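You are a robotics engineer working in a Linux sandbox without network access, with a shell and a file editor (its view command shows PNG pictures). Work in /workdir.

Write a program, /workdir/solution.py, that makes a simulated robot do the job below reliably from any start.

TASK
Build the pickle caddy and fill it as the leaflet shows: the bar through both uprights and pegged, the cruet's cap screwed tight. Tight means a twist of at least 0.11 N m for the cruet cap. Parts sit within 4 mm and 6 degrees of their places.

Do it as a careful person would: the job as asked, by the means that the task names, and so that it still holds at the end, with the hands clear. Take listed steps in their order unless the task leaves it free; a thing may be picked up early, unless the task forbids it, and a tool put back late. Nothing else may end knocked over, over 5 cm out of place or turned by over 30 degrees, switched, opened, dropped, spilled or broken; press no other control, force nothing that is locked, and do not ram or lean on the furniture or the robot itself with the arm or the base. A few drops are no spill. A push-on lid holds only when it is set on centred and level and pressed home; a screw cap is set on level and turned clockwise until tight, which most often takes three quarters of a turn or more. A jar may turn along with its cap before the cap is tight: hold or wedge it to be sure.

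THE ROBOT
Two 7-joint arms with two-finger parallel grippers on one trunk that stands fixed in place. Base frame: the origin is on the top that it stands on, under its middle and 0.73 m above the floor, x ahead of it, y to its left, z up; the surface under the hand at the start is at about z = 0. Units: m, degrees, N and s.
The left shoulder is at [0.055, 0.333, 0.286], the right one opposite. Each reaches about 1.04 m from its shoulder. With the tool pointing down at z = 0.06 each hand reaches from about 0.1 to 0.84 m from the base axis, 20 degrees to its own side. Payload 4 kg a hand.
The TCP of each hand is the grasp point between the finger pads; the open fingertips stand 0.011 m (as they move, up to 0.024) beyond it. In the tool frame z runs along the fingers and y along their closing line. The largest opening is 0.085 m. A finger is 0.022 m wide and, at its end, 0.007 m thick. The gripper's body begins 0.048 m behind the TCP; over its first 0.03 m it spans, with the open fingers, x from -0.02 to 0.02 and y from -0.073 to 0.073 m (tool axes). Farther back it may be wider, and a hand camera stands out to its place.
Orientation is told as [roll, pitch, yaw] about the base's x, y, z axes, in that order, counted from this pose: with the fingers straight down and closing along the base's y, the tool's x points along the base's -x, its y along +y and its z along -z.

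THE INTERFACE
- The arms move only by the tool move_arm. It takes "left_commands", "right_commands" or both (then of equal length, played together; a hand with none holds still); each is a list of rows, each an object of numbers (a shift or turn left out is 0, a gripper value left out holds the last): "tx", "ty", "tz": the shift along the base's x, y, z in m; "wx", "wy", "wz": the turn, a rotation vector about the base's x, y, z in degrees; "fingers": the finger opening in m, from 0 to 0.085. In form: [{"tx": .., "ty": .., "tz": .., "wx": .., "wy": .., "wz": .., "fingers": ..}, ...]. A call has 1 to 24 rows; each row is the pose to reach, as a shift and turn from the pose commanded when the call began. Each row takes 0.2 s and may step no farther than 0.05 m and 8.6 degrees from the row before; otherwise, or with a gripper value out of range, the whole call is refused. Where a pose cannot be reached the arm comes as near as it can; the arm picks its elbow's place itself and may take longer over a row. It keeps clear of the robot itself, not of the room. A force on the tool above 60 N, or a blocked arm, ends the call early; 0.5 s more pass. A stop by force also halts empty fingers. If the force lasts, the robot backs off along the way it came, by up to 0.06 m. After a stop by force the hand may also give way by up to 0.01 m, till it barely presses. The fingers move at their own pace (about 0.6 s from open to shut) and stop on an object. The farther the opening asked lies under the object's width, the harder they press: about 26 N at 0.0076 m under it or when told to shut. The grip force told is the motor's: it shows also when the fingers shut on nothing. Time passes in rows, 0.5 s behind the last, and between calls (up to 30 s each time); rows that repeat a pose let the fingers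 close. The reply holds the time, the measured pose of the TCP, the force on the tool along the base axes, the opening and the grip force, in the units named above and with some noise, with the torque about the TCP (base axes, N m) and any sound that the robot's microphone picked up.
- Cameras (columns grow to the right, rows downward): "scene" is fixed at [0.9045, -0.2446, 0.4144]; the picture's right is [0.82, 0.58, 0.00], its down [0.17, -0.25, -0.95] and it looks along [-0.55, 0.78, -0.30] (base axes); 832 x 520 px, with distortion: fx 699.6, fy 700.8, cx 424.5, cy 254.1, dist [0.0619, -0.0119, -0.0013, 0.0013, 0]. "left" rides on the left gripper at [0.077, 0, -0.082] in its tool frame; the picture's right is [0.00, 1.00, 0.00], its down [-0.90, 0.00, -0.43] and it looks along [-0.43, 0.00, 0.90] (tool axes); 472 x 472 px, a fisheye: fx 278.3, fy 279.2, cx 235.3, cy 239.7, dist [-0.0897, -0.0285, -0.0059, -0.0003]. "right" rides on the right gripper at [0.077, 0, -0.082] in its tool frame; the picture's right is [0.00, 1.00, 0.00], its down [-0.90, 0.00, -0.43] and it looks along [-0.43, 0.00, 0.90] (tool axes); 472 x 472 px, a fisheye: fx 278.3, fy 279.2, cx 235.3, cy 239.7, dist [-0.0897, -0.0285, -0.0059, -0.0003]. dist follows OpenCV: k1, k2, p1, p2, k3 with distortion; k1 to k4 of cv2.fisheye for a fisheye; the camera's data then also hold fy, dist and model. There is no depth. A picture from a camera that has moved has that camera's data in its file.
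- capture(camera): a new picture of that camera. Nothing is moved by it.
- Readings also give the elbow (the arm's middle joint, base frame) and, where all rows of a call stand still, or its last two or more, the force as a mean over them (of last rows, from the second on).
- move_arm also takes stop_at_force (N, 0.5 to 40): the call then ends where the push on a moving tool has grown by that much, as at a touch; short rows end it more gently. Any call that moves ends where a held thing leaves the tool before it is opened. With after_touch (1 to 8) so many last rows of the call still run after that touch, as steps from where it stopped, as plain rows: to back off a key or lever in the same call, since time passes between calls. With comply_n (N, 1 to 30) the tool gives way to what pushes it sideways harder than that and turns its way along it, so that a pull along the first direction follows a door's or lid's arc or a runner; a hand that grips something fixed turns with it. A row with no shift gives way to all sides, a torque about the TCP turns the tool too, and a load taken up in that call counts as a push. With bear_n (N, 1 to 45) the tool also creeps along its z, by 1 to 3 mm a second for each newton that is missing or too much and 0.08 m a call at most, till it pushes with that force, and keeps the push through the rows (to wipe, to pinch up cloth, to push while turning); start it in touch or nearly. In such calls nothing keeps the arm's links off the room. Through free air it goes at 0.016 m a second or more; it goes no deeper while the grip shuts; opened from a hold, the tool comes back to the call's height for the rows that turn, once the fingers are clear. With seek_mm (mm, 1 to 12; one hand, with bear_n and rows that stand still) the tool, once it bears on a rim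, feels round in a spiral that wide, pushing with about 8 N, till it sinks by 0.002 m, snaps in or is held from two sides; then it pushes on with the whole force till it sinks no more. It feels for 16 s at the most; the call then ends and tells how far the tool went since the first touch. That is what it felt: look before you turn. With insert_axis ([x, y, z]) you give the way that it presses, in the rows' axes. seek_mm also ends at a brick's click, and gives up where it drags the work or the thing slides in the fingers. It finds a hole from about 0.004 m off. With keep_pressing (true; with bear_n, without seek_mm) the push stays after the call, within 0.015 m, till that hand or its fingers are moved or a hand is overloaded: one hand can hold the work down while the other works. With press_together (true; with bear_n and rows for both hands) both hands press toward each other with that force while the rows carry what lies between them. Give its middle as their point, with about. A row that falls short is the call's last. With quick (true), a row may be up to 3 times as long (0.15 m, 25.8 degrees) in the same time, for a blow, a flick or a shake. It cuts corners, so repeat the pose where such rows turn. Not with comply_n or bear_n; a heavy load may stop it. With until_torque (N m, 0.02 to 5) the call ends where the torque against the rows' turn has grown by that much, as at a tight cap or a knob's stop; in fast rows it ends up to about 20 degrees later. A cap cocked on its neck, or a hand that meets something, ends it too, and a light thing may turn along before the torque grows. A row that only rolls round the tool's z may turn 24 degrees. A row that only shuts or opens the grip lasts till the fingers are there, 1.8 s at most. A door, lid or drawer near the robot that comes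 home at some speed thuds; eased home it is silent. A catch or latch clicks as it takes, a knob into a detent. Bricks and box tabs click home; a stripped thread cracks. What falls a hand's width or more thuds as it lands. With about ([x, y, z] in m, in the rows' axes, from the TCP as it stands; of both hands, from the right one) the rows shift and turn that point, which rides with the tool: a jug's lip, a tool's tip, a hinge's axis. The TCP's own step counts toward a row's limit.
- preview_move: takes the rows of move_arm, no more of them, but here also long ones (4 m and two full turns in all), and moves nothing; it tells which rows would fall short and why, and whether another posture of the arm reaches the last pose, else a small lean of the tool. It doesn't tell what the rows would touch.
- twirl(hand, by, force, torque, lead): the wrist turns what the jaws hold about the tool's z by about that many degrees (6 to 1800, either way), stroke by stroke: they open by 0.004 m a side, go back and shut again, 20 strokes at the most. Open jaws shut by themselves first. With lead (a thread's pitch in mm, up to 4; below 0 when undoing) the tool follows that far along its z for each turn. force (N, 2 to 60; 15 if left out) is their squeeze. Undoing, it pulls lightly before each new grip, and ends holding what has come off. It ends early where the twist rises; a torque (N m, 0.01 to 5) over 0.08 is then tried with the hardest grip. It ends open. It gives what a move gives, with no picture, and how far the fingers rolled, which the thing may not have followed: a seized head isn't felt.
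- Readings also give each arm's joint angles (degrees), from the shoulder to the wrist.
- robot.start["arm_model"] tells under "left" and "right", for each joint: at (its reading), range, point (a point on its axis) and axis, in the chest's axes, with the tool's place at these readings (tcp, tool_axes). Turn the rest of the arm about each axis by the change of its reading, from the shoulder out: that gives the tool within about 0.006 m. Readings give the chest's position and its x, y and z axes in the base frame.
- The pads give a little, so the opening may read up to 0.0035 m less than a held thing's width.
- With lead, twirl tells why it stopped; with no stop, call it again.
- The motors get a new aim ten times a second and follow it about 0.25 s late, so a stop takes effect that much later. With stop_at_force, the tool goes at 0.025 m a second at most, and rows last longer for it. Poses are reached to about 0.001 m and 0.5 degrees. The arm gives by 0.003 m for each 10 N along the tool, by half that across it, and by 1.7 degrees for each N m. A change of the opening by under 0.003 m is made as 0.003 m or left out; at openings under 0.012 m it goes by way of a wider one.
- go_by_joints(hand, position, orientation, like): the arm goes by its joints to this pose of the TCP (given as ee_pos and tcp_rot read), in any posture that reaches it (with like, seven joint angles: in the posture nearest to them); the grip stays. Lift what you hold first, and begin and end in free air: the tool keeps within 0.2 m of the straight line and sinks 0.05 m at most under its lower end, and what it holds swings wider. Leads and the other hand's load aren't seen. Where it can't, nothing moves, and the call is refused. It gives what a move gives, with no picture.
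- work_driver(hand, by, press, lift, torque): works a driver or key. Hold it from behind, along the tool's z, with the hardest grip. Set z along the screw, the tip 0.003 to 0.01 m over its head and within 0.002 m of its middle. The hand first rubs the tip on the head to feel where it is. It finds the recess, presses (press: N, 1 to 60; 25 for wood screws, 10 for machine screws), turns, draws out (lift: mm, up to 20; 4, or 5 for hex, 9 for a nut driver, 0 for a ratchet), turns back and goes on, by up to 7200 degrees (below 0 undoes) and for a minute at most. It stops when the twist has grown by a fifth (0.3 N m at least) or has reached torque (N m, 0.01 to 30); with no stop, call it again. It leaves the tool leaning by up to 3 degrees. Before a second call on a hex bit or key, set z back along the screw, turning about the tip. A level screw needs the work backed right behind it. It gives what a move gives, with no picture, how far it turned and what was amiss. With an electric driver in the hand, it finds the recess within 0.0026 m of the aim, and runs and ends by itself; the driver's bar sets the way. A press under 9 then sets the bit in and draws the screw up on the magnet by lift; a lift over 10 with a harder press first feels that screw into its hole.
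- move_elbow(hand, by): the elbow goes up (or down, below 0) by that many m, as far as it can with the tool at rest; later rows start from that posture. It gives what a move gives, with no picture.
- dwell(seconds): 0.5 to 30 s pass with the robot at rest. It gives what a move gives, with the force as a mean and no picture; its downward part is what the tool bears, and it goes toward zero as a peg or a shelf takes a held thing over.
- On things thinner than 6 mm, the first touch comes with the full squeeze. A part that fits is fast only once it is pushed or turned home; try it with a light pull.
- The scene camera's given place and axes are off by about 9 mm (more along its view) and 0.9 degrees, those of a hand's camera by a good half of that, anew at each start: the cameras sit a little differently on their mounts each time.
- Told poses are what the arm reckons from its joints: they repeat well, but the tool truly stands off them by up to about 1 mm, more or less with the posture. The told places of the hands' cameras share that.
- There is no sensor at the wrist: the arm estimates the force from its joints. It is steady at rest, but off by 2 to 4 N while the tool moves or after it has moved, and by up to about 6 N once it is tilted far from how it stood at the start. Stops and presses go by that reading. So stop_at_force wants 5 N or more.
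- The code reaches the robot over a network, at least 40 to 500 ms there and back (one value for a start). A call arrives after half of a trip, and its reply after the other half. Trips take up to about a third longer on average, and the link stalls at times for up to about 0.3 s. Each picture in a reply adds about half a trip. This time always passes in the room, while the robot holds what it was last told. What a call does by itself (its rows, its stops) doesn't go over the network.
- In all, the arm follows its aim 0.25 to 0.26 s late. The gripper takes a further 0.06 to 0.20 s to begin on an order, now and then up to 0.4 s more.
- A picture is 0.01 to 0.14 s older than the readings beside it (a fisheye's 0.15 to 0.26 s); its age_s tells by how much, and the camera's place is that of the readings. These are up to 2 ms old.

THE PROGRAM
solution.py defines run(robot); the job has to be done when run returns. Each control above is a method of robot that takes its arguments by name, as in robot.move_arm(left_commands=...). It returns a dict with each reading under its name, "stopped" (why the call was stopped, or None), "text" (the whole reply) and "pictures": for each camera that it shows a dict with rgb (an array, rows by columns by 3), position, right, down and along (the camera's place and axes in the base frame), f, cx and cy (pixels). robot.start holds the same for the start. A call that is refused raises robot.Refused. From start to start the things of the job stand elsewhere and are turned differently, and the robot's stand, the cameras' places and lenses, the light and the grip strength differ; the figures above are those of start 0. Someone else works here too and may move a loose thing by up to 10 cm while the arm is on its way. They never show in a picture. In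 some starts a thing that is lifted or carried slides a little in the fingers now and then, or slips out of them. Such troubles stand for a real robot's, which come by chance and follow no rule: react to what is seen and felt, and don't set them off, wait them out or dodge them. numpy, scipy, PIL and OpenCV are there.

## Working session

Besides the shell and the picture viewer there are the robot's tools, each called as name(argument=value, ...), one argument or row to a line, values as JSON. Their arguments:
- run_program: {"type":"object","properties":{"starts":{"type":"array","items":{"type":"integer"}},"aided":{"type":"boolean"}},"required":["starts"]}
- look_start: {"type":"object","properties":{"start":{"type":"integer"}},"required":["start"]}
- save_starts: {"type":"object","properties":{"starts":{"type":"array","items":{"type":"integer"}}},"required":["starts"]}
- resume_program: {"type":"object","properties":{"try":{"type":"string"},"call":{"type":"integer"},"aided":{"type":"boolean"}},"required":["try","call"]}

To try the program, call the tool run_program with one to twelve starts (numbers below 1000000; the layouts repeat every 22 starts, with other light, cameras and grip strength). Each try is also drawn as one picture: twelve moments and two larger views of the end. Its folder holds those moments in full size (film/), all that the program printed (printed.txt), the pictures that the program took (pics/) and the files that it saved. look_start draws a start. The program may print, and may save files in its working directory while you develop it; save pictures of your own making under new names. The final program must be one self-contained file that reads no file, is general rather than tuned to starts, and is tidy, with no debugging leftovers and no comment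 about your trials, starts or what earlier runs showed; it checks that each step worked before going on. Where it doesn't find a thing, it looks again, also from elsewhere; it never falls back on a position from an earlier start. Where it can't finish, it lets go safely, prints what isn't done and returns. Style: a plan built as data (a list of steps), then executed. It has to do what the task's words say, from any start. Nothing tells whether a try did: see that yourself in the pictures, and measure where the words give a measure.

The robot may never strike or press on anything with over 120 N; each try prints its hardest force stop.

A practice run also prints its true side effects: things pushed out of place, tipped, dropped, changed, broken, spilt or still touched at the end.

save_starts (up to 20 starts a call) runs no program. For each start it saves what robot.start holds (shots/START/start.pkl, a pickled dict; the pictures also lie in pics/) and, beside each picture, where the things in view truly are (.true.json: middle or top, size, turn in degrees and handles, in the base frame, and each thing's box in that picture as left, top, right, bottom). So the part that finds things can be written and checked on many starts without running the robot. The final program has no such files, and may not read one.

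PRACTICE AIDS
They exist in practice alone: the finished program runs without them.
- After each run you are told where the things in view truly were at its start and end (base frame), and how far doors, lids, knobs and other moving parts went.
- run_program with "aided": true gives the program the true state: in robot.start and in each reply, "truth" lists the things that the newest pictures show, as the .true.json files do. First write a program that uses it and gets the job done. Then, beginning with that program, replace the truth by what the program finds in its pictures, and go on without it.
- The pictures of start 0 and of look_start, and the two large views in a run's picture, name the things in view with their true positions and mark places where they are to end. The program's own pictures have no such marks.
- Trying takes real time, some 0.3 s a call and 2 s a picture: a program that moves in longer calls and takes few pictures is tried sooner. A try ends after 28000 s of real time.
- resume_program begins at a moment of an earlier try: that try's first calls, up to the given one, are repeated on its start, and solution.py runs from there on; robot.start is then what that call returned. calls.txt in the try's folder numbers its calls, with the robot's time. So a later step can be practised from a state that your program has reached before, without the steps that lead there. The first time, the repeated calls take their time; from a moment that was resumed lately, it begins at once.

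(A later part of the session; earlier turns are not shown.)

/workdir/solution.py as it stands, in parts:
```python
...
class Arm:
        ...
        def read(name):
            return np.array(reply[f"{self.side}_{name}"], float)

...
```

View /workdir/runs/062_start418/film.png

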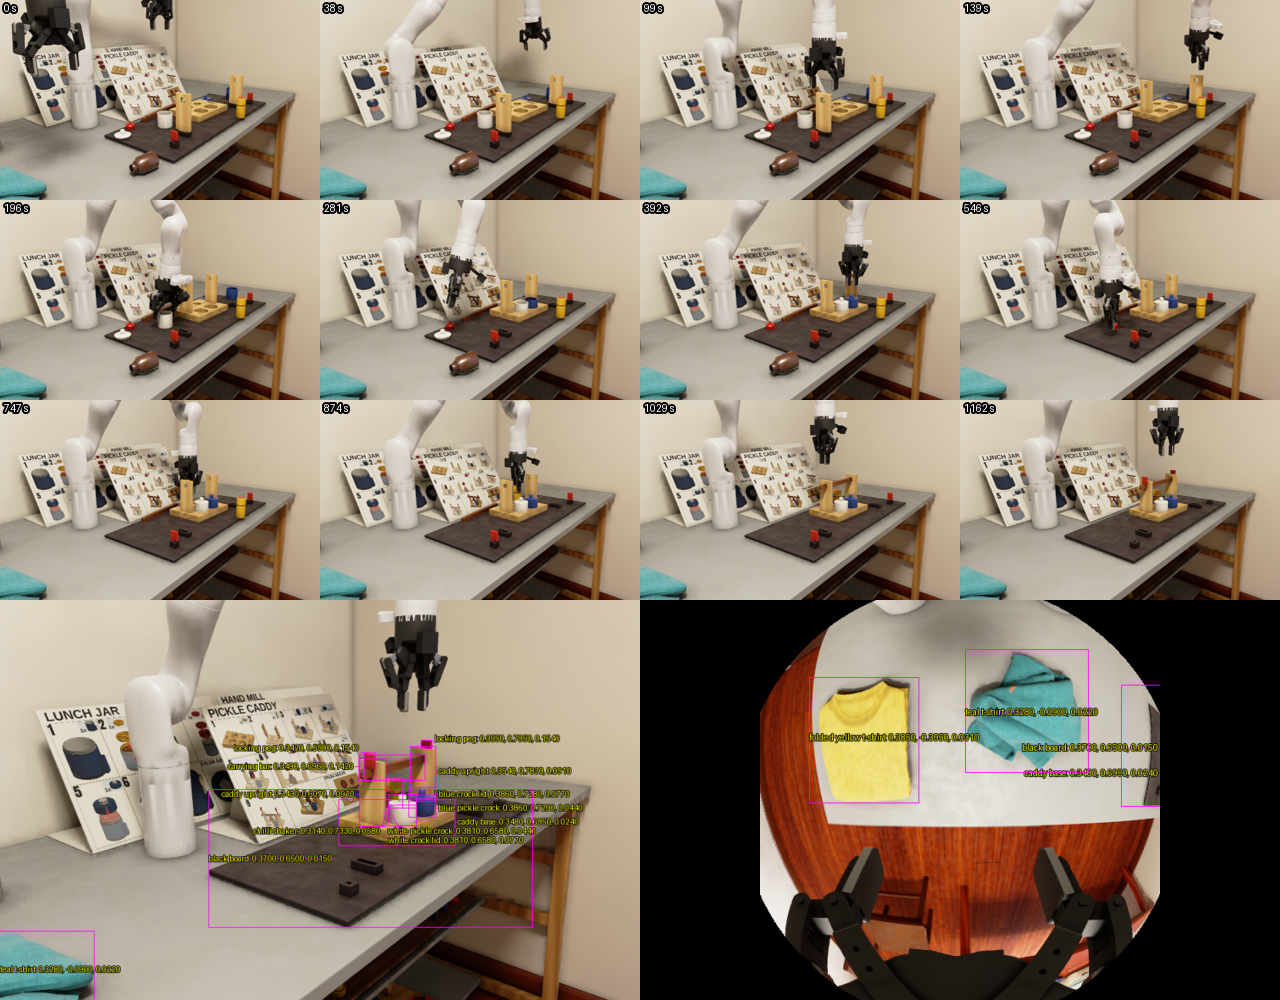

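run_program(
  starts=[424,425,426,427,428,429,430,431,432,433],
)

```text
start 424: the program ran to its end; ended at 1005 s after 680 calls; force stops 0; side effects: none; picture: runs/063_start424/film.png
truly, at the start (base frame, m): caddy base middle [0.406, 0.684, 0.024], turned 1.0 degrees; white pickle crock middle [0.355, 0.441, 0.038], turned 5.0 degrees; blue pickle crock middle [0.33, 0.852, 0.038], turned -83.0 degrees; soy cruet middle [0.402, 0.306, 0.049], turned -98.0 degrees; chilli shaker middle [0.4, 1.076, 0.017], turned 3.0 degrees; caddy upright middle [0.445, 0.449, 0.085], turned 91.0 degrees; locking peg middle [0.477, 0.359, 0.038], turned 91.0 degrees; caddy upright middle [0.439, 0.848, 0.085], turned 91.0 degrees; locking peg middle [0.467, 0.939, 0.038], turned 91.0 degrees; carrying bar middle [0.272, 0.565, 0.02], turned -88.0 degrees; white crock lid middle [0.306, 0.267, 0.019], turned 141.0 degrees; blue crock lid middle [0.192, 0.964, 0.019], turned 62.0 degrees; cruet cap middle [0.212, 0.388, 0.02], turned 99.0 degrees; teal t-shirt middle [0.328, -0.09, 0.022], its own corners (two of the hem, then the upper outer ends) [[0.379, -0.067, 0.003], [0.324, -0.096, 0.002], [0.296, -0.028, 0.001], [0.372, -0.205, 0.002]], the middle of its top edge [0.283, -0.125, 0.002], 22% lying open; black board middle [0.372, 0.647, 0.015], turned 91.0 degrees; pickle caddy leaflet middle [0.102, 0.649, 0.133], turned 91.0 degrees
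truly, at the end (base frame, m): caddy base middle [0.408, 0.685, 0.024], turned 1.0 degrees; white pickle crock middle [0.373, 0.649, 0.044], turned -7.0 degrees; blue pickle crock middle [0.445, 0.652, 0.044], turned -124.0 degrees; soy cruet middle [0.37, 0.72, 0.055], turned -126.0 degrees; chilli shaker middle [0.444, 0.723, 0.058], turned 127.0 degrees; caddy upright middle [0.319, 0.684, 0.091], turned 1.0 degrees; locking peg middle [0.31, 0.685, 0.154], turned -179.0 degrees; caddy upright middle [0.496, 0.687, 0.091], turned 1.0 degrees; locking peg middle [0.508, 0.688, 0.154], turned -179.0 degrees; carrying bar middle [0.409, 0.686, 0.142], turned 1.0 degrees; white crock lid middle [0.373, 0.649, 0.077], turned -150.0 degrees; blue crock lid middle [0.445, 0.652, 0.077], turned 26.0 degrees; cruet cap middle [0.37, 0.72, 0.094], turned 162.0 degrees; black board middle [0.372, 0.647, 0.015], turned 91.0 degrees; teal t-shirt middle [0.328, -0.09, 0.022], its own corners (two of the hem, then the upper outer ends) [[0.379, -0.067, 0.003], [0.324, -0.096, 0.002], [0.296, -0.028, 0.001], [0.372, -0.205, 0.002]], the middle of its top edge [0.283, -0.125, 0.002], 22% lying open; folded yellow t-shirt middle [0.385, -0.395, 0.031], turned 91.0 degrees
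shaker: the shaker slipped out of the fingers
the caddy is built and filled

start 425: the program ran to its end; ended at 971 s after 628 calls; force stops 0; side effects: none; picture: runs/063_start425/film.png
truly, at the start (base frame, m): caddy base middle [0.363, 0.609, 0.024], turned -95.0 degrees; white pickle crock middle [0.253, 0.405, 0.038], turned -65.0 degrees; blue pickle crock middle [0.492, 0.935, 0.033], turned -23.0 degrees; soy cruet middle [0.294, 0.21, 0.037], turned -93.0 degrees; chilli shaker middle [0.302, 0.898, 0.052], turned 142.0 degrees; caddy upright middle [0.39, 0.4, 0.085], turned 90.0 degrees; locking peg middle [0.42, 0.31, 0.038], turned 90.0 degrees; caddy upright middle [0.39, 0.8, 0.085], turned 90.0 degrees; locking peg middle [0.42, 0.89, 0.038], turned 90.0 degrees; carrying bar middle [0.218, 0.691, 0.02], turned -89.0 degrees; white crock lid middle [0.305, 0.284, 0.025], turned -93.0 degrees; blue crock lid middle [0.198, 0.863, 0.025], turned -175.0 degrees; cruet cap middle [0.151, 0.297, 0.014], turned -119.0 degrees; pickle caddy leaflet middle [0.046, 0.649, 0.133], turned 89.0 degrees; black board middle [0.32, 0.6, 0.015], turned 90.0 degrees; teal t-shirt middle [0.278, -0.14, 0.022], its own corners (two of the hem, then the upper outer ends) [[0.329, -0.117, 0.003], [0.274, -0.146, 0.002], [0.246, -0.078, 0.001], [0.322, -0.255, 0.002]], the middle of its top edge [0.233, -0.175, 0.002], 22% lying open
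truly, at the end (base frame, m): caddy base middle [0.365, 0.61, 0.024], turned -95.0 degrees; white pickle crock middle [0.334, 0.649, 0.044], turned 80.0 degrees; blue pickle crock middle [0.327, 0.578, 0.044], turned 14.0 degrees; soy cruet middle [0.404, 0.642, 0.055], turned -167.0 degrees; chilli shaker middle [0.398, 0.571, 0.058], turned 93.0 degrees; caddy upright middle [0.356, 0.523, 0.091], turned 85.0 degrees; locking peg middle [0.355, 0.511, 0.154], turned 84.0 degrees; caddy upright middle [0.373, 0.698, 0.091], turned 85.0 degrees; locking peg middle [0.374, 0.707, 0.154], turned 85.0 degrees; carrying bar middle [0.364, 0.609, 0.142], turned -95.0 degrees; white crock lid middle [0.334, 0.649, 0.077], turned -50.0 degrees; blue crock lid middle [0.327, 0.578, 0.077], turned 167.0 degrees; cruet cap middle [0.404, 0.642, 0.094], turned -179.0 degrees; black board middle [0.32, 0.6, 0.015], turned 90.0 degrees; teal t-shirt middle [0.278, -0.14, 0.022], its own corners (two of the hem, then the upper outer ends) [[0.329, -0.117, 0.003], [0.274, -0.146, 0.002], [0.246, -0.078, 0.001], [0.322, -0.255, 0.002]], the middle of its top edge [0.233, -0.175, 0.002], 22% lying open; folded yellow t-shirt middle [0.335, -0.445, 0.031], turned 91.0 degrees
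bar: the bar is no longer where it was
the caddy is built and filled

start 426: the program ran to its end; ended at 839 s after 582 calls; force stops 0; side effects: none; picture: runs/063_start426/film.png
truly, at the start (base frame, m): caddy base middle [0.445, 0.618, 0.024], turned -10.0 degrees; white pickle crock middle [0.323, 0.482, 0.038], turned 90.0 degrees; blue pickle crock middle [0.321, 0.826, 0.038], turned -56.0 degrees; soy cruet middle [0.354, 0.395, 0.049], turned 3.0 degrees; chilli shaker middle [0.478, 0.753, 0.052], turned -178.0 degrees; caddy upright middle [0.438, 0.467, 0.085], turned 90.0 degrees; locking peg middle [0.468, 0.377, 0.038], turned 90.0 degrees; caddy upright middle [0.436, 0.867, 0.085], turned 90.0 degrees; locking peg middle [0.466, 0.957, 0.038], turned 90.0 degrees; carrying bar middle [0.257, 0.667, 0.02], turned 90.0 degrees; white crock lid middle [0.439, 0.291, 0.02], turned 26.0 degrees; blue crock lid middle [0.262, 0.967, 0.025], turned -76.0 degrees; cruet cap middle [0.236, 0.445, 0.026], turned 40.0 degrees; pickle caddy leaflet middle [0.094, 0.634, 0.133], turned 92.0 degrees; teal t-shirt middle [0.328, -0.09, 0.022], its own corners (two of the hem, then the upper outer ends) [[0.379, -0.067, 0.003], [0.324, -0.096, 0.002], [0.296, -0.028, 0.001], [0.372, -0.205, 0.002]], the middle of its top edge [0.283, -0.125, 0.002], 22% lying open; black board middle [0.367, 0.667, 0.015], turned 90.0 degrees
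truly, at the end (base frame, m): caddy base middle [0.446, 0.62, 0.024], turned -10.0 degrees; white pickle crock middle [0.405, 0.593, 0.044], turned 34.0 degrees; blue pickle crock middle [0.476, 0.581, 0.044], turned -101.0 degrees; soy cruet middle [0.416, 0.662, 0.055], turned -89.0 degrees; chilli shaker middle [0.489, 0.65, 0.058], turned 143.0 degrees; caddy upright middle [0.533, 0.605, 0.091], turned -10.0 degrees; locking peg middle [0.544, 0.603, 0.154], turned 169.0 degrees; caddy upright middle [0.359, 0.636, 0.091], turned -10.0 degrees; locking peg middle [0.35, 0.638, 0.154], turned -10.0 degrees; carrying bar middle [0.446, 0.621, 0.142], turned 170.0 degrees; white crock lid middle [0.404, 0.593, 0.077], turned 68.0 degrees; blue crock lid middle [0.477, 0.581, 0.077], turned -105.0 degrees; cruet cap middle [0.416, 0.662, 0.094], turned -58.0 degrees; black board middle [0.367, 0.667, 0.015], turned 90.0 degrees; teal t-shirt middle [0.328, -0.09, 0.022], its own corners (two of the hem, then the upper outer ends) [[0.379, -0.067, 0.003], [0.324, -0.096, 0.002], [0.296, -0.028, 0.001], [0.372, -0.205, 0.002]], the middle of its top edge [0.283, -0.125, 0.002], 22% lying open; folded yellow t-shirt middle [0.385, -0.395, 0.031], turned 91.0 degrees
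the caddy is built and filled

start 427: the program ran to its end; ended at 1031 s after 654 calls; force stops 0; side effects: none; picture: runs/063_start427/film.png
truly, at the start (base frame, m): caddy base middle [0.415, 0.665, 0.024], turned 18.0 degrees; white pickle crock middle [0.36, 0.491, 0.038], turned -62.0 degrees; blue pickle crock middle [0.325, 0.907, 0.038], turned -14.0 degrees; soy cruet middle [0.497, 0.265, 0.037], turned -95.0 degrees; chilli shaker middle [0.386, 0.975, 0.052], turned 1.0 degrees; caddy upright middle [0.44, 0.45, 0.085], turned 90.0 degrees; locking peg middle [0.47, 0.36, 0.038], turned 90.0 degrees; caddy upright middle [0.44, 0.85, 0.085], turned 90.0 degrees; locking peg middle [0.47, 0.94, 0.038], turned 90.0 degrees; carrying bar middle [0.26, 0.62, 0.02], turned -89.0 degrees; white crock lid middle [0.372, 0.352, 0.025], turned 135.0 degrees; blue crock lid middle [0.194, 0.911, 0.016], turned 26.0 degrees; cruet cap middle [0.206, 0.366, 0.02], turned -123.0 degrees; pickle caddy leaflet middle [0.088, 0.643, 0.133], turned 89.0 degrees; teal t-shirt middle [0.328, -0.09, 0.022], its own corners (two of the hem, then the upper outer ends) [[0.379, -0.067, 0.003], [0.324, -0.096, 0.002], [0.296, -0.028, 0.001], [0.372, -0.205, 0.002]], the middle of its top edge [0.283, -0.125, 0.002], 22% lying open; black board middle [0.37, 0.65, 0.015], turned 90.0 degrees
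truly, at the end (base frame, m): caddy base middle [0.413, 0.667, 0.024], turned 18.0 degrees; white pickle crock middle [0.39, 0.623, 0.044], turned -76.0 degrees; blue pickle crock middle [0.459, 0.645, 0.044], turned -52.0 degrees; soy cruet middle [0.368, 0.69, 0.055], turned 88.0 degrees; chilli shaker middle [0.438, 0.713, 0.058], turned -22.0 degrees; caddy upright middle [0.329, 0.64, 0.091], turned 18.0 degrees; locking peg middle [0.32, 0.637, 0.154], turned -162.0 degrees; caddy upright middle [0.498, 0.694, 0.091], turned 18.0 degrees; locking peg middle [0.508, 0.697, 0.154], turned 18.0 degrees; carrying bar middle [0.414, 0.667, 0.142], turned 18.0 degrees; white crock lid middle [0.39, 0.622, 0.077], turned 157.0 degrees; blue crock lid middle [0.46, 0.645, 0.077], turned -15.0 degrees; cruet cap middle [0.368, 0.69, 0.094], turned 152.0 degrees; black board middle [0.37, 0.65, 0.015], turned 90.0 degrees; teal t-shirt middle [0.328, -0.09, 0.022], its own corners (two of the hem, then the upper outer ends) [[0.379, -0.067, 0.003], [0.324, -0.096, 0.002], [0.296, -0.028, 0.001], [0.372, -0.205, 0.002]], the middle of its top edge [0.283, -0.125, 0.002], 22% lying open; folded yellow t-shirt middle [0.385, -0.395, 0.031], turned 91.0 degrees
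the caddy is built and filled

start 428: the program ran to its end; ended at 1200 s after 713 calls; force stops 0; side effects: none; picture: runs/063_start428/film.png
truly, at the start (base frame, m): caddy base middle [0.391, 0.643, 0.024], turned 91.0 degrees; white pickle crock middle [0.538, 0.443, 0.035], turned 120.0 degrees; blue pickle crock middle [0.535, 0.678, 0.034], turned 76.0 degrees; soy cruet middle [0.453, 0.298, 0.049], turned 4.0 degrees; chilli shaker middle [0.396, 1.072, 0.017], turned -1.0 degrees; caddy upright middle [0.446, 0.445, 0.085], turned 91.0 degrees; locking peg middle [0.478, 0.355, 0.038], turned 91.0 degrees; caddy upright middle [0.436, 0.844, 0.085], turned 91.0 degrees; locking peg middle [0.464, 0.935, 0.038], turned 91.0 degrees; carrying bar middle [0.261, 0.64, 0.02], turned 91.0 degrees; white crock lid middle [0.293, 0.356, 0.025], turned 91.0 degrees; blue crock lid middle [0.178, 0.914, 0.013], turned -39.0 degrees; cruet cap middle [0.253, 0.46, 0.026], turned 91.0 degrees; teal t-shirt middle [0.328, -0.09, 0.022], its own corners (two of the hem, then the upper outer ends) [[0.379, -0.067, 0.003], [0.324, -0.096, 0.002], [0.296, -0.028, 0.001], [0.372, -0.205, 0.002]], the middle of its top edge [0.283, -0.125, 0.002], 22% lying open; black board middle [0.371, 0.643, 0.015], turned 91.0 degrees; pickle caddy leaflet middle [0.095, 0.65, 0.133], turned 90.0 degrees
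truly, at the end (base frame, m): caddy base middle [0.391, 0.644, 0.024], turned 91.0 degrees; white pickle crock middle [0.427, 0.609, 0.044], turned 148.0 degrees; blue pickle crock middle [0.425, 0.682, 0.044], turned 111.0 degrees; soy cruet middle [0.354, 0.607, 0.055], turned -121.0 degrees; chilli shaker middle [0.355, 0.68, 0.058], turned 121.0 degrees; caddy upright middle [0.392, 0.556, 0.091], turned 91.0 degrees; locking peg middle [0.392, 0.547, 0.154], turned 91.0 degrees; caddy upright middle [0.389, 0.732, 0.091], turned 91.0 degrees; locking peg middle [0.389, 0.744, 0.154], turned 91.0 degrees; carrying bar middle [0.39, 0.645, 0.142], turned 91.0 degrees; white crock lid middle [0.427, 0.609, 0.077], turned 112.0 degrees; blue crock lid middle [0.425, 0.682, 0.077], turned -86.0 degrees; cruet cap middle [0.354, 0.607, 0.094], turned -140.0 degrees; black board middle [0.371, 0.643, 0.015], turned 91.0 degrees; teal t-shirt middle [0.328, -0.09, 0.022], its own corners (two of the hem, then the upper outer ends) [[0.379, -0.067, 0.003], [0.324, -0.096, 0.002], [0.296, -0.028, 0.001], [0.372, -0.205, 0.002]], the middle of its top edge [0.283, -0.125, 0.002], 22% lying open; folded yellow t-shirt middle [0.385, -0.395, 0.031], turned 91.0 degrees
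the caddy is built and filled

start 429: the program ran to its end; ended at 1297 s after 681 calls; force stops 0; side effects: none; picture: runs/063_start429/film.png
truly, at the start (base frame, m): caddy base middle [0.341, 0.6, 0.024], turned 91.0 degrees; white pickle crock middle [0.491, 0.632, 0.033], turned 32.0 degrees; blue pickle crock middle [0.298, 0.772, 0.038], turned -29.0 degrees; soy cruet middle [0.455, 0.216, 0.037], turned -67.0 degrees; chilli shaker middle [0.358, 0.904, 0.052], turned -159.0 degrees; caddy upright middle [0.395, 0.401, 0.085], turned 91.0 degrees; locking peg middle [0.427, 0.312, 0.038], turned 91.0 degrees; caddy upright middle [0.386, 0.801, 0.085], turned 91.0 degrees; locking peg middle [0.414, 0.892, 0.038], turned 91.0 degrees; carrying bar middle [0.211, 0.598, 0.02], turned 91.0 degrees; white crock lid middle [0.303, 0.233, 0.023], turned -4.0 degrees; blue crock lid middle [0.215, 0.787, 0.025], turned 173.0 degrees; cruet cap middle [0.164, 0.355, 0.021], turned 170.0 degrees; pickle caddy leaflet middle [0.045, 0.6, 0.133], turned 90.0 degrees; hand mill leaflet middle [-0.177, 0.82, 0.133], turned 90.0 degrees; folded yellow t-shirt middle [0.335, -0.445, 0.031], turned 91.0 degrees
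truly, at the end (base frame, m): caddy base middle [0.339, 0.601, 0.024], turned 91.0 degrees; white pickle crock middle [0.375, 0.566, 0.044], turned 13.0 degrees; blue pickle crock middle [0.374, 0.638, 0.044], turned -20.0 degrees; soy cruet middle [0.304, 0.564, 0.055], turned 50.0 degrees; chilli shaker middle [0.304, 0.637, 0.058], turned -174.0 degrees; caddy upright middle [0.34, 0.513, 0.091], turned 90.0 degrees; locking peg middle [0.339, 0.502, 0.154], turned 91.0 degrees; caddy upright middle [0.338, 0.69, 0.091], turned 91.0 degrees; locking peg middle [0.339, 0.7, 0.154], turned 90.0 degrees; carrying bar middle [0.339, 0.601, 0.142], turned 90.0 degrees; white crock lid middle [0.375, 0.565, 0.077], turned 63.0 degrees; blue crock lid middle [0.374, 0.638, 0.077], turned -176.0 degrees; cruet cap middle [0.304, 0.564, 0.094], turned -139.0 degrees; black board middle [0.32, 0.6, 0.015], turned 91.0 degrees; teal t-shirt middle [0.278, -0.14, 0.022], its own corners (two of the hem, then the upper outer ends) [[0.329, -0.117, 0.003], [0.274, -0.146, 0.002], [0.246, -0.078, 0.001], [0.322, -0.255, 0.002]], the middle of its top edge [0.233, -0.175, 0.002], 22% lying open; folded yellow t-shirt middle [0.335, -0.445, 0.031], turned 91.0 degrees
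the caddy is built and filled

start 430: the program ran to its end; ended at 1243 s after 711 calls; force stops 0; side effects: none; picture: runs/063_start430/film.png
truly, at the start (base frame, m): caddy base middle [0.452, 0.703, 0.024], turned -104.0 degrees; white pickle crock middle [0.348, 0.51, 0.038], turned 108.0 degrees; blue pickle crock middle [0.302, 0.821, 0.038], turned -84.0 degrees; soy cruet middle [0.483, 0.213, 0.023], turned 1.0 degrees; chilli shaker middle [0.215, 0.999, 0.052], turned 119.0 degrees; caddy upright middle [0.43, 0.451, 0.085], turned 90.0 degrees; locking peg middle [0.46, 0.361, 0.038], turned 90.0 degrees; caddy upright middle [0.428, 0.851, 0.085], turned 90.0 degrees; locking peg middle [0.458, 0.941, 0.038], turned 90.0 degrees; carrying bar middle [0.249, 0.65, 0.02], turned 90.0 degrees; white crock lid middle [0.324, 0.356, 0.025], turned 0.0 degrees; blue crock lid middle [0.201, 0.926, 0.023], turned 174.0 degrees; cruet cap middle [0.153, 0.344, 0.012], turned -27.0 degrees; pickle caddy leaflet middle [0.095, 0.65, 0.133], turned 90.0 degrees; teal t-shirt middle [0.328, -0.09, 0.022], its own corners (two of the hem, then the upper outer ends) [[0.379, -0.067, 0.003], [0.324, -0.096, 0.002], [0.296, -0.028, 0.001], [0.372, -0.205, 0.002]], the middle of its top edge [0.283, -0.125, 0.002], 22% lying open; black board middle [0.359, 0.651, 0.015], turned 90.0 degrees
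truly, at the end (base frame, m): caddy base middle [0.454, 0.704, 0.024], turned -104.0 degrees; white pickle crock middle [0.428, 0.747, 0.044], turned 139.0 degrees; blue pickle crock middle [0.411, 0.678, 0.044], turned -56.0 degrees; soy cruet middle [0.496, 0.73, 0.055], turned -53.0 degrees; chilli shaker middle [0.481, 0.661, 0.058], turned 90.0 degrees; caddy upright middle [0.432, 0.618, 0.091], turned 76.0 degrees; locking peg middle [0.431, 0.609, 0.154], turned 77.0 degrees; caddy upright middle [0.475, 0.79, 0.091], turned 76.0 degrees; locking peg middle [0.477, 0.801, 0.154], turned 77.0 degrees; carrying bar middle [0.454, 0.705, 0.142], turned 76.0 degrees; white crock lid middle [0.428, 0.748, 0.077], turned 26.0 degrees; blue crock lid middle [0.411, 0.678, 0.077], turned 144.0 degrees; cruet cap middle [0.496, 0.73, 0.094], turned 176.0 degrees; black board middle [0.359, 0.651, 0.015], turned 90.0 degrees; teal t-shirt middle [0.328, -0.09, 0.022], its own corners (two of the hem, then the upper outer ends) [[0.379, -0.067, 0.003], [0.324, -0.096, 0.002], [0.296, -0.028, 0.001], [0.372, -0.205, 0.002]], the middle of its top edge [0.283, -0.125, 0.002], 22% lying open; folded yellow t-shirt middle [0.385, -0.395, 0.031], turned 91.0 degrees
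cap: the hand did not get to its goal
cap: the cap could not be set right
the caddy is built and filled

start 431: the program ran to its end; ended at 813 s after 584 calls; force stops 0; side effects: none; picture: runs/063_start431/film.png
truly, at the start (base frame, m): caddy base middle [0.405, 0.593, 0.024], turned -75.0 degrees; white pickle crock middle [0.469, 0.256, 0.038], turned 148.0 degrees; blue pickle crock middle [0.335, 0.935, 0.038], turned 64.0 degrees; soy cruet middle [0.248, 0.32, 0.049], turned -123.0 degrees; chilli shaker middle [0.456, 0.762, 0.052], turned -112.0 degrees; caddy upright middle [0.39, 0.4, 0.085], turned 90.0 degrees; locking peg middle [0.42, 0.31, 0.038], turned 90.0 degrees; caddy upright middle [0.39, 0.8, 0.085], turned 90.0 degrees; locking peg middle [0.42, 0.89, 0.038], turned 90.0 degrees; carrying bar middle [0.21, 0.6, 0.02], turned 90.0 degrees; white crock lid middle [0.301, 0.223, 0.02], turned -168.0 degrees; blue crock lid middle [0.136, 0.86, 0.013], turned 10.0 degrees; cruet cap middle [0.172, 0.646, 0.026], turned -93.0 degrees; pickle caddy leaflet middle [0.041, 0.601, 0.133], turned 91.0 degrees; folded yellow t-shirt middle [0.335, -0.445, 0.031], turned 91.0 degrees; folded yellow t-shirt middle [0.325, -0.449, 0.01], turned 89.0 degrees
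truly, at the end (base frame, m): caddy base middle [0.406, 0.594, 0.024], turned -75.0 degrees; white pickle crock middle [0.364, 0.621, 0.044], turned -118.0 degrees; blue pickle crock middle [0.382, 0.551, 0.044], turned 51.0 degrees; soy cruet middle [0.432, 0.638, 0.055], turned 135.0 degrees; chilli shaker middle [0.45, 0.568, 0.058], turned -136.0 degrees; caddy upright middle [0.429, 0.508, 0.091], turned 105.0 degrees; locking peg middle [0.433, 0.499, 0.154], turned 104.0 degrees; caddy upright middle [0.384, 0.679, 0.091], turned 105.0 degrees; locking peg middle [0.382, 0.689, 0.154], turned 106.0 degrees; carrying bar middle [0.407, 0.594, 0.142], turned 105.0 degrees; white crock lid middle [0.364, 0.62, 0.077], turned -103.0 degrees; blue crock lid middle [0.383, 0.552, 0.077], turned -52.0 degrees; cruet cap middle [0.432, 0.638, 0.094], turned 119.0 degrees; black board middle [0.32, 0.6, 0.015], turned 90.0 degrees; teal t-shirt middle [0.278, -0.14, 0.022], its own corners (two of the hem, then the upper outer ends) [[0.329, -0.117, 0.003], [0.274, -0.146, 0.002], [0.246, -0.078, 0.001], [0.322, -0.255, 0.002]], the middle of its top edge [0.233, -0.175, 0.002], 22% lying open; folded yellow t-shirt middle [0.335, -0.445, 0.031], turned 91.0 degrees
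blue crock: the blue crock is no longer where it was
the caddy is built and filled

start 432: the program ran to its end; ended at 1017 s after 710 calls; force stops 0; side effects: none; picture: runs/063_start432/film.png
truly, at the start (base frame, m): caddy base middle [0.416, 0.687, 0.024], turned 7.0 degrees; white pickle crock middle [0.363, 0.462, 0.038], turned 167.0 degrees; blue pickle crock middle [0.3, 1.023, 0.034], turned -39.0 degrees; soy cruet middle [0.319, 0.215, 0.023], turned -2.0 degrees; chilli shaker middle [0.321, 0.93, 0.052], turned 4.0 degrees; caddy upright middle [0.448, 0.447, 0.085], turned 90.0 degrees; locking peg middle [0.478, 0.357, 0.038], turned 90.0 degrees; caddy upright middle [0.447, 0.847, 0.085], turned 90.0 degrees; locking peg middle [0.477, 0.937, 0.038], turned 90.0 degrees; carrying bar middle [0.267, 0.647, 0.02], turned 90.0 degrees; white crock lid middle [0.267, 0.36, 0.025], turned -107.0 degrees; blue crock lid middle [0.193, 0.917, 0.013], turned -22.0 degrees; cruet cap middle [0.182, 0.408, 0.014], turned -82.0 degrees; pickle caddy leaflet middle [0.095, 0.65, 0.133], turned 90.0 degrees; teal t-shirt middle [0.328, -0.09, 0.022], its own corners (two of the hem, then the upper outer ends) [[0.379, -0.067, 0.003], [0.324, -0.096, 0.002], [0.296, -0.028, 0.001], [0.372, -0.205, 0.002]], the middle of its top edge [0.283, -0.125, 0.002], 22% lying open; black board middle [0.377, 0.647, 0.015], turned 90.0 degrees
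truly, at the end (base frame, m): caddy base middle [0.417, 0.688, 0.024], turned 7.0 degrees; white pickle crock middle [0.386, 0.65, 0.044], turned 153.0 degrees; blue pickle crock middle [0.458, 0.659, 0.044], turned -82.0 degrees; soy cruet middle [0.376, 0.72, 0.055], turned -150.0 degrees; chilli shaker middle [0.449, 0.729, 0.058], turned -38.0 degrees; caddy upright middle [0.329, 0.677, 0.091], turned 7.0 degrees; locking peg middle [0.319, 0.676, 0.154], turned -173.0 degrees; caddy upright middle [0.505, 0.699, 0.091], turned 7.0 degrees; locking peg middle [0.515, 0.701, 0.154], turned 8.0 degrees; carrying bar middle [0.417, 0.689, 0.142], turned -173.0 degrees; white crock lid middle [0.386, 0.649, 0.077], turned -81.0 degrees; blue crock lid middle [0.458, 0.658, 0.077], turned -39.0 degrees; cruet cap middle [0.376, 0.72, 0.094], turned -164.0 degrees; black board middle [0.378, 0.647, 0.015], turned 90.0 degrees; teal t-shirt middle [0.328, -0.09, 0.022], its own corners (two of the hem, then the upper outer ends) [[0.379, -0.067, 0.003], [0.324, -0.096, 0.002], [0.296, -0.028, 0.001], [0.372, -0.205, 0.002]], the middle of its top edge [0.283, -0.125, 0.002], 22% lying open; folded yellow t-shirt middle [0.385, -0.395, 0.031], turned 91.0 degrees
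white lid: the fingers did not close on the white lid as they should
blue lid: the blue lid slipped out of the fingers
shaker: the shaker slipped out of the fingers
shaker: the shaker slipped out of the fingers
peg 2: the peg 2 slipped out of the fingers
the caddy is built and filled

start 433: the program ran to its end; ended at 1048 s after 695 calls; force stops 0; side effects: none; picture: runs/063_start433/film.png
truly, at the start (base frame, m): caddy base middle [0.39, 0.65, 0.024], turned 90.0 degrees; white pickle crock middle [0.367, 0.423, 0.038], turned 12.0 degrees; blue pickle crock middle [0.541, 0.632, 0.033], turned -60.0 degrees; soy cruet middle [0.392, 0.228, 0.023], turned -177.0 degrees; chilli shaker middle [0.349, 0.834, 0.052], turned 118.0 degrees; caddy upright middle [0.44, 0.45, 0.085], turned 90.0 degrees; locking peg middle [0.47, 0.36, 0.038], turned 90.0 degrees; caddy upright middle [0.44, 0.85, 0.085], turned 90.0 degrees; locking peg middle [0.47, 0.94, 0.038], turned 90.0 degrees; carrying bar middle [0.242, 0.671, 0.02], turned 93.0 degrees; white crock lid middle [0.489, 0.268, 0.019], turned 11.0 degrees; blue crock lid middle [0.244, 0.97, 0.025], turned -38.0 degrees; cruet cap middle [0.206, 0.353, 0.02], turned 71.0 degrees; teal t-shirt middle [0.328, -0.09, 0.022], its own corners (two of the hem, then the upper outer ends) [[0.379, -0.067, 0.003], [0.324, -0.096, 0.002], [0.296, -0.028, 0.001], [0.372, -0.205, 0.002]], the middle of its top edge [0.283, -0.125, 0.002], 22% lying open; pickle caddy leaflet middle [0.102, 0.646, 0.133], turned 90.0 degrees; black board middle [0.37, 0.65, 0.015], turned 90.0 degrees
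truly, at the end (base frame, m): caddy base middle [0.39, 0.651, 0.024], turned 90.0 degrees; white pickle crock middle [0.426, 0.616, 0.044], turned 32.0 degrees; blue pickle crock middle [0.426, 0.688, 0.044], turned -18.0 degrees; soy cruet middle [0.354, 0.614, 0.055], turned -34.0 degrees; chilli shaker middle [0.355, 0.689, 0.058], turned 104.0 degrees; caddy upright middle [0.39, 0.564, 0.091], turned 90.0 degrees; locking peg middle [0.391, 0.553, 0.154], turned 89.0 degrees; caddy upright middle [0.391, 0.74, 0.091], turned 90.0 degrees; locking peg middle [0.391, 0.75, 0.154], turned 90.0 degrees; carrying bar middle [0.391, 0.652, 0.142], turned 90.0 degrees; white crock lid middle [0.425, 0.616, 0.077], turned 54.0 degrees; blue crock lid middle [0.425, 0.687, 0.077], turned -56.0 degrees; cruet cap middle [0.354, 0.614, 0.094], turned -24.0 degrees; black board middle [0.37, 0.65, 0.015], turned 90.0 degrees; teal t-shirt middle [0.328, -0.09, 0.022], its own corners (two of the hem, then the upper outer ends) [[0.379, -0.067, 0.003], [0.324, -0.096, 0.002], [0.296, -0.028, 0.001], [0.372, -0.205, 0.002]], the middle of its top edge [0.283, -0.125, 0.002], 22% lying open; folded yellow t-shirt middle [0.385, -0.395, 0.031], turned 91.0 degrees
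white crock: the fingers did not close on the white crock as they should
the caddy is built and filled
```

```bash
cd /workdir && python3 - <<'E'
src=open('dev/t83.py').read()
head,tail=src.split("N='white",1)
D='''import numpy as np
D={
424:[(408,685,1),(373,649,44),(445,652,44),(370,720,55),(444,723,58),(319,684,91,1),(310,685,154,-179),(496,687,91,1),(508,688,154,-179),(409,686,142,1),(373,649,77),(445,652,77),(370,720,94)],
425:[(365,610,-95),(334,649,44),(327,578,44),(404,642,55),(398,571,58),(356,523,91,85),(355,511,154,84),(373,698,91,85),(374,707,154,85),(364,609,142,-95),(334,649,77),(327,578,77),(404,642,94)],
426:[(446,620,-10),(405,593,44),(476,581,44),(416,662,55),(489,650,58),(533,605,91,-10),(544,603,154,169),(359,636,91,-10),(350,638,154,-10),(446,621,142,170),(404,593,77),(477,581,77),(416,662,94)],
427:[(413,667,18),(390,623,44),(459,645,44),(368,690,55),(438,713,58),(329,640,91,18),(320,637,154,-162),(498,694,91,18),(508,697,154,18),(414,667,142,18),(390,622,77),(460,645,77),(368,690,94)],
428:[(391,644,91),(427,609,44),(425,682,44),(354,607,55),(355,680,58),(392,556,91,91),(392,547,154,91),(389,732,91,91),(389,744,154,91),(390,645,142,91),(427,609,77),(425,682,77),(354,607,94)],
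429:[(339,601,91),(375,566,44),(374,638,44),(304,564,55),(304,637,58),(340,513,91,90),(339,502,154,91),(338,690,91,91),(339,700,154,90),(339,601,142,90),(375,565,77),(374,638,77),(304,564,94)],
430:[(454,704,-104),(428,747,44),(411,678,44),(496,730,55),(481,661,58),(432,618,91,76),(431,609,154,77),(475,790,91,76),(477,801,154,77),(454,705,142,76),(428,748,77),(411,678,77),(496,730,94)],
431:[(406,594,-75),(364,621,44),(382,551,44),(432,638,55),(450,568,58),(429,508,91,105),(433,499,154,104),(384,679,91,105),(382,689,154,106),(407,594,142,105),(364,620,77),(383,552,77),(432,638,94)],
432:[(417,688,7),(386,650,44),(458,659,44),(376,720,55),(449,729,58),(329,677,91,7),(319,676,154,-173),(505,699,91,7),(515,701,154,8),(417,689,142,-173),(386,649,77),(458,658,77),(376,720,94)],
433:[(390,651,90),(426,616,44),(426,688,44),(354,614,55),(355,689,58),(390,564,91,90),(391,553,154,89),(391,740,91,90),(391,750,154,90),(391,652,142,90),(425,616,77),(425,687,77),(354,614,94)]}
'''
open('dev/t84.py','w').write(D+"N='white"+tail)
E
python3 dev/t84.py; grep -c "slipped" runs/06[23]_start4*/printed.txt | grep -v ":0"; md5sum solution.py runs/063_start433/solution.py runs/062_start412/solution.py; grep -n "#" solution.py | grep -i "trial\|start [0-9]\|earlier\|run \|debug\|todo" ; grep -n "print(" solution.py; grep -n "^import\|^from" solution.py
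```

```text
424 worst 1.9 mm (peg) worst yaw 0
425 worst 1.7 mm (up) worst yaw 1
426 worst 2.4 mm (blid) worst yaw 1
427 worst 2.0 mm (shaker) worst yaw 0
428 worst 1.9 mm (peg) worst yaw 0
429 worst 1.7 mm (shaker) worst yaw 1
430 worst 1.7 mm (cruet) worst yaw 1
431 worst 2.4 mm (blid) worst yaw 1
432 worst 1.7 mm (blue) worst yaw 1
433 worst 2.2 mm (shaker) worst yaw 1
runs/062_start418/printed.txt:1
runs/062_start421/printed.txt:4
runs/063_start424/printed.txt:1
runs/063_start432/printed.txt:4
1f74d0729a51a47f4df877035268553f  solution.py
1f74d0729a51a47f4df877035268553f  runs/063_start433/solution.py
1f74d0729a51a47f4df877035268553f  runs/062_start412/solution.py
2495:            print(f"{step.part}: {trouble}")
2522:        print(trouble)
2525:    print("not done: " + ", ".join(undone) if undone else "the caddy is built and filled")
7:import functools
8:import itertools
9:from dataclasses import dataclass, field, replace
11:import cv2
12:import numpy as np
13:from scipy.sparse import csgraph, csr_matrix
14:from scipy.spatial import KDTree
15:from scipy.spatial.transform import Rotation
```

View /workdir/runs/063_start432/film.png

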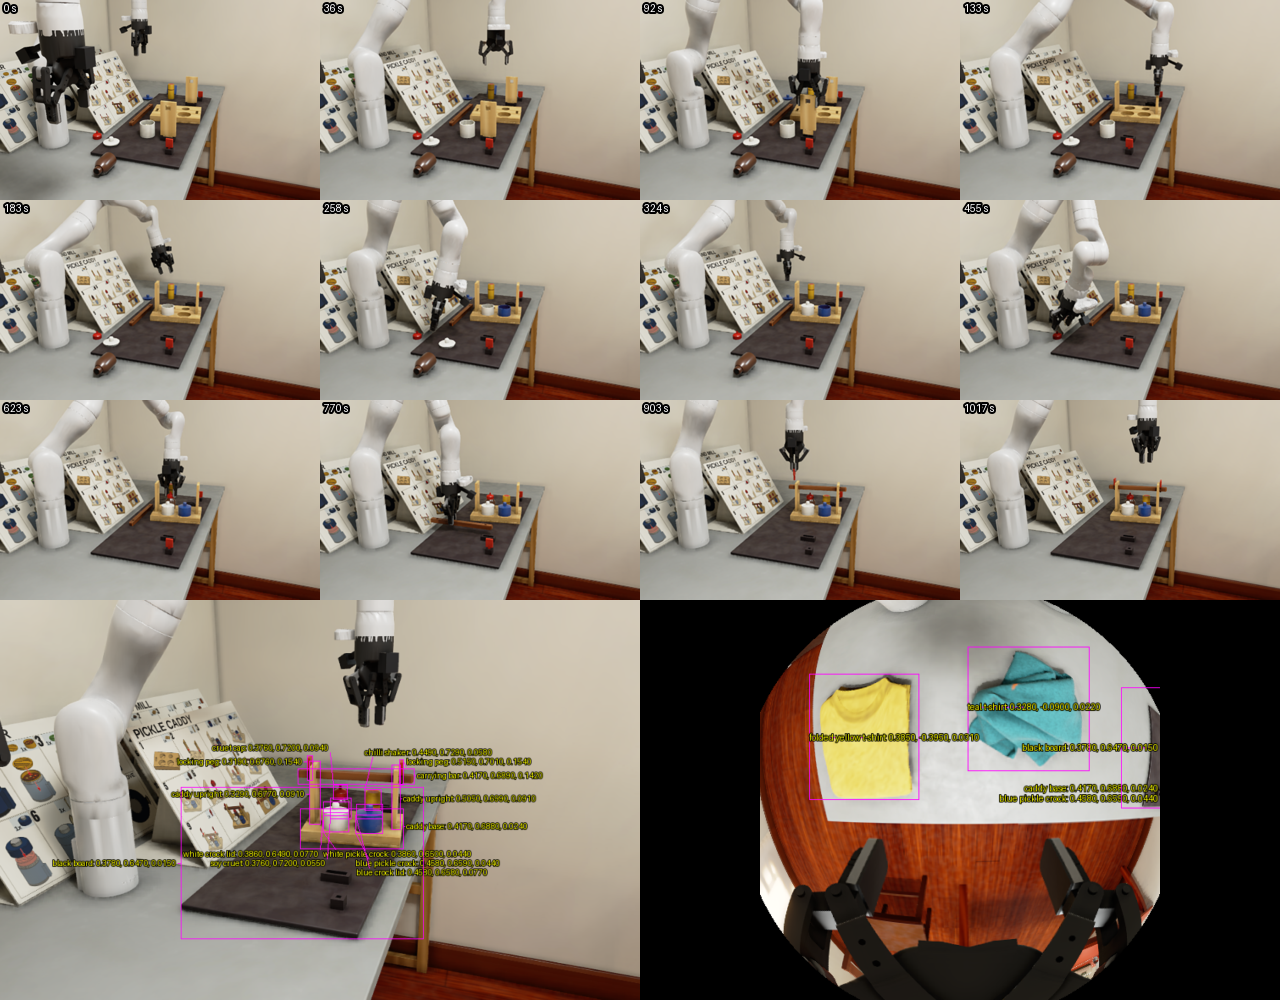

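View /workdir/runs/063_start430/film.png

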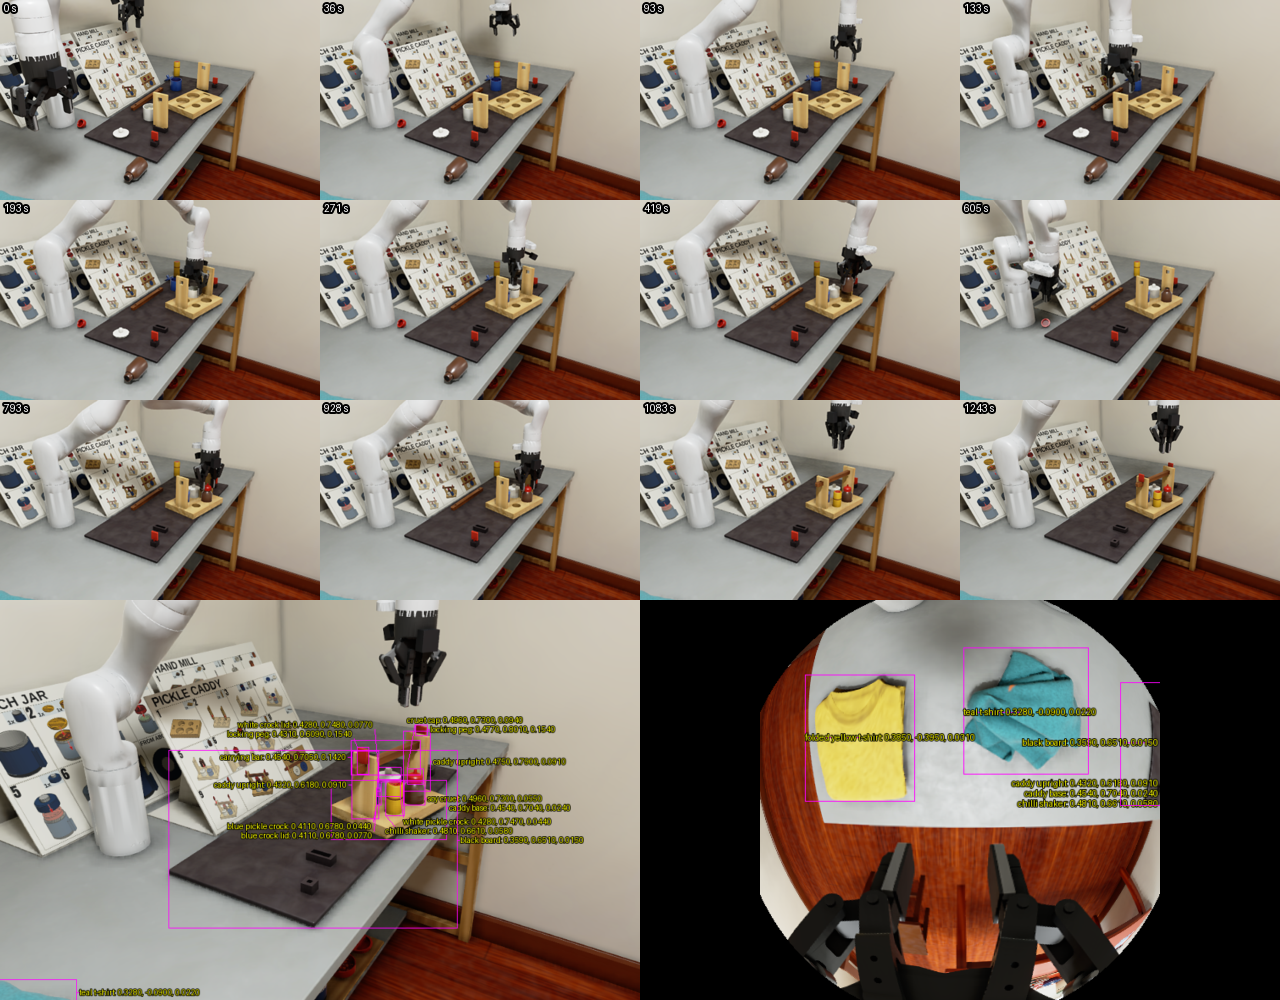

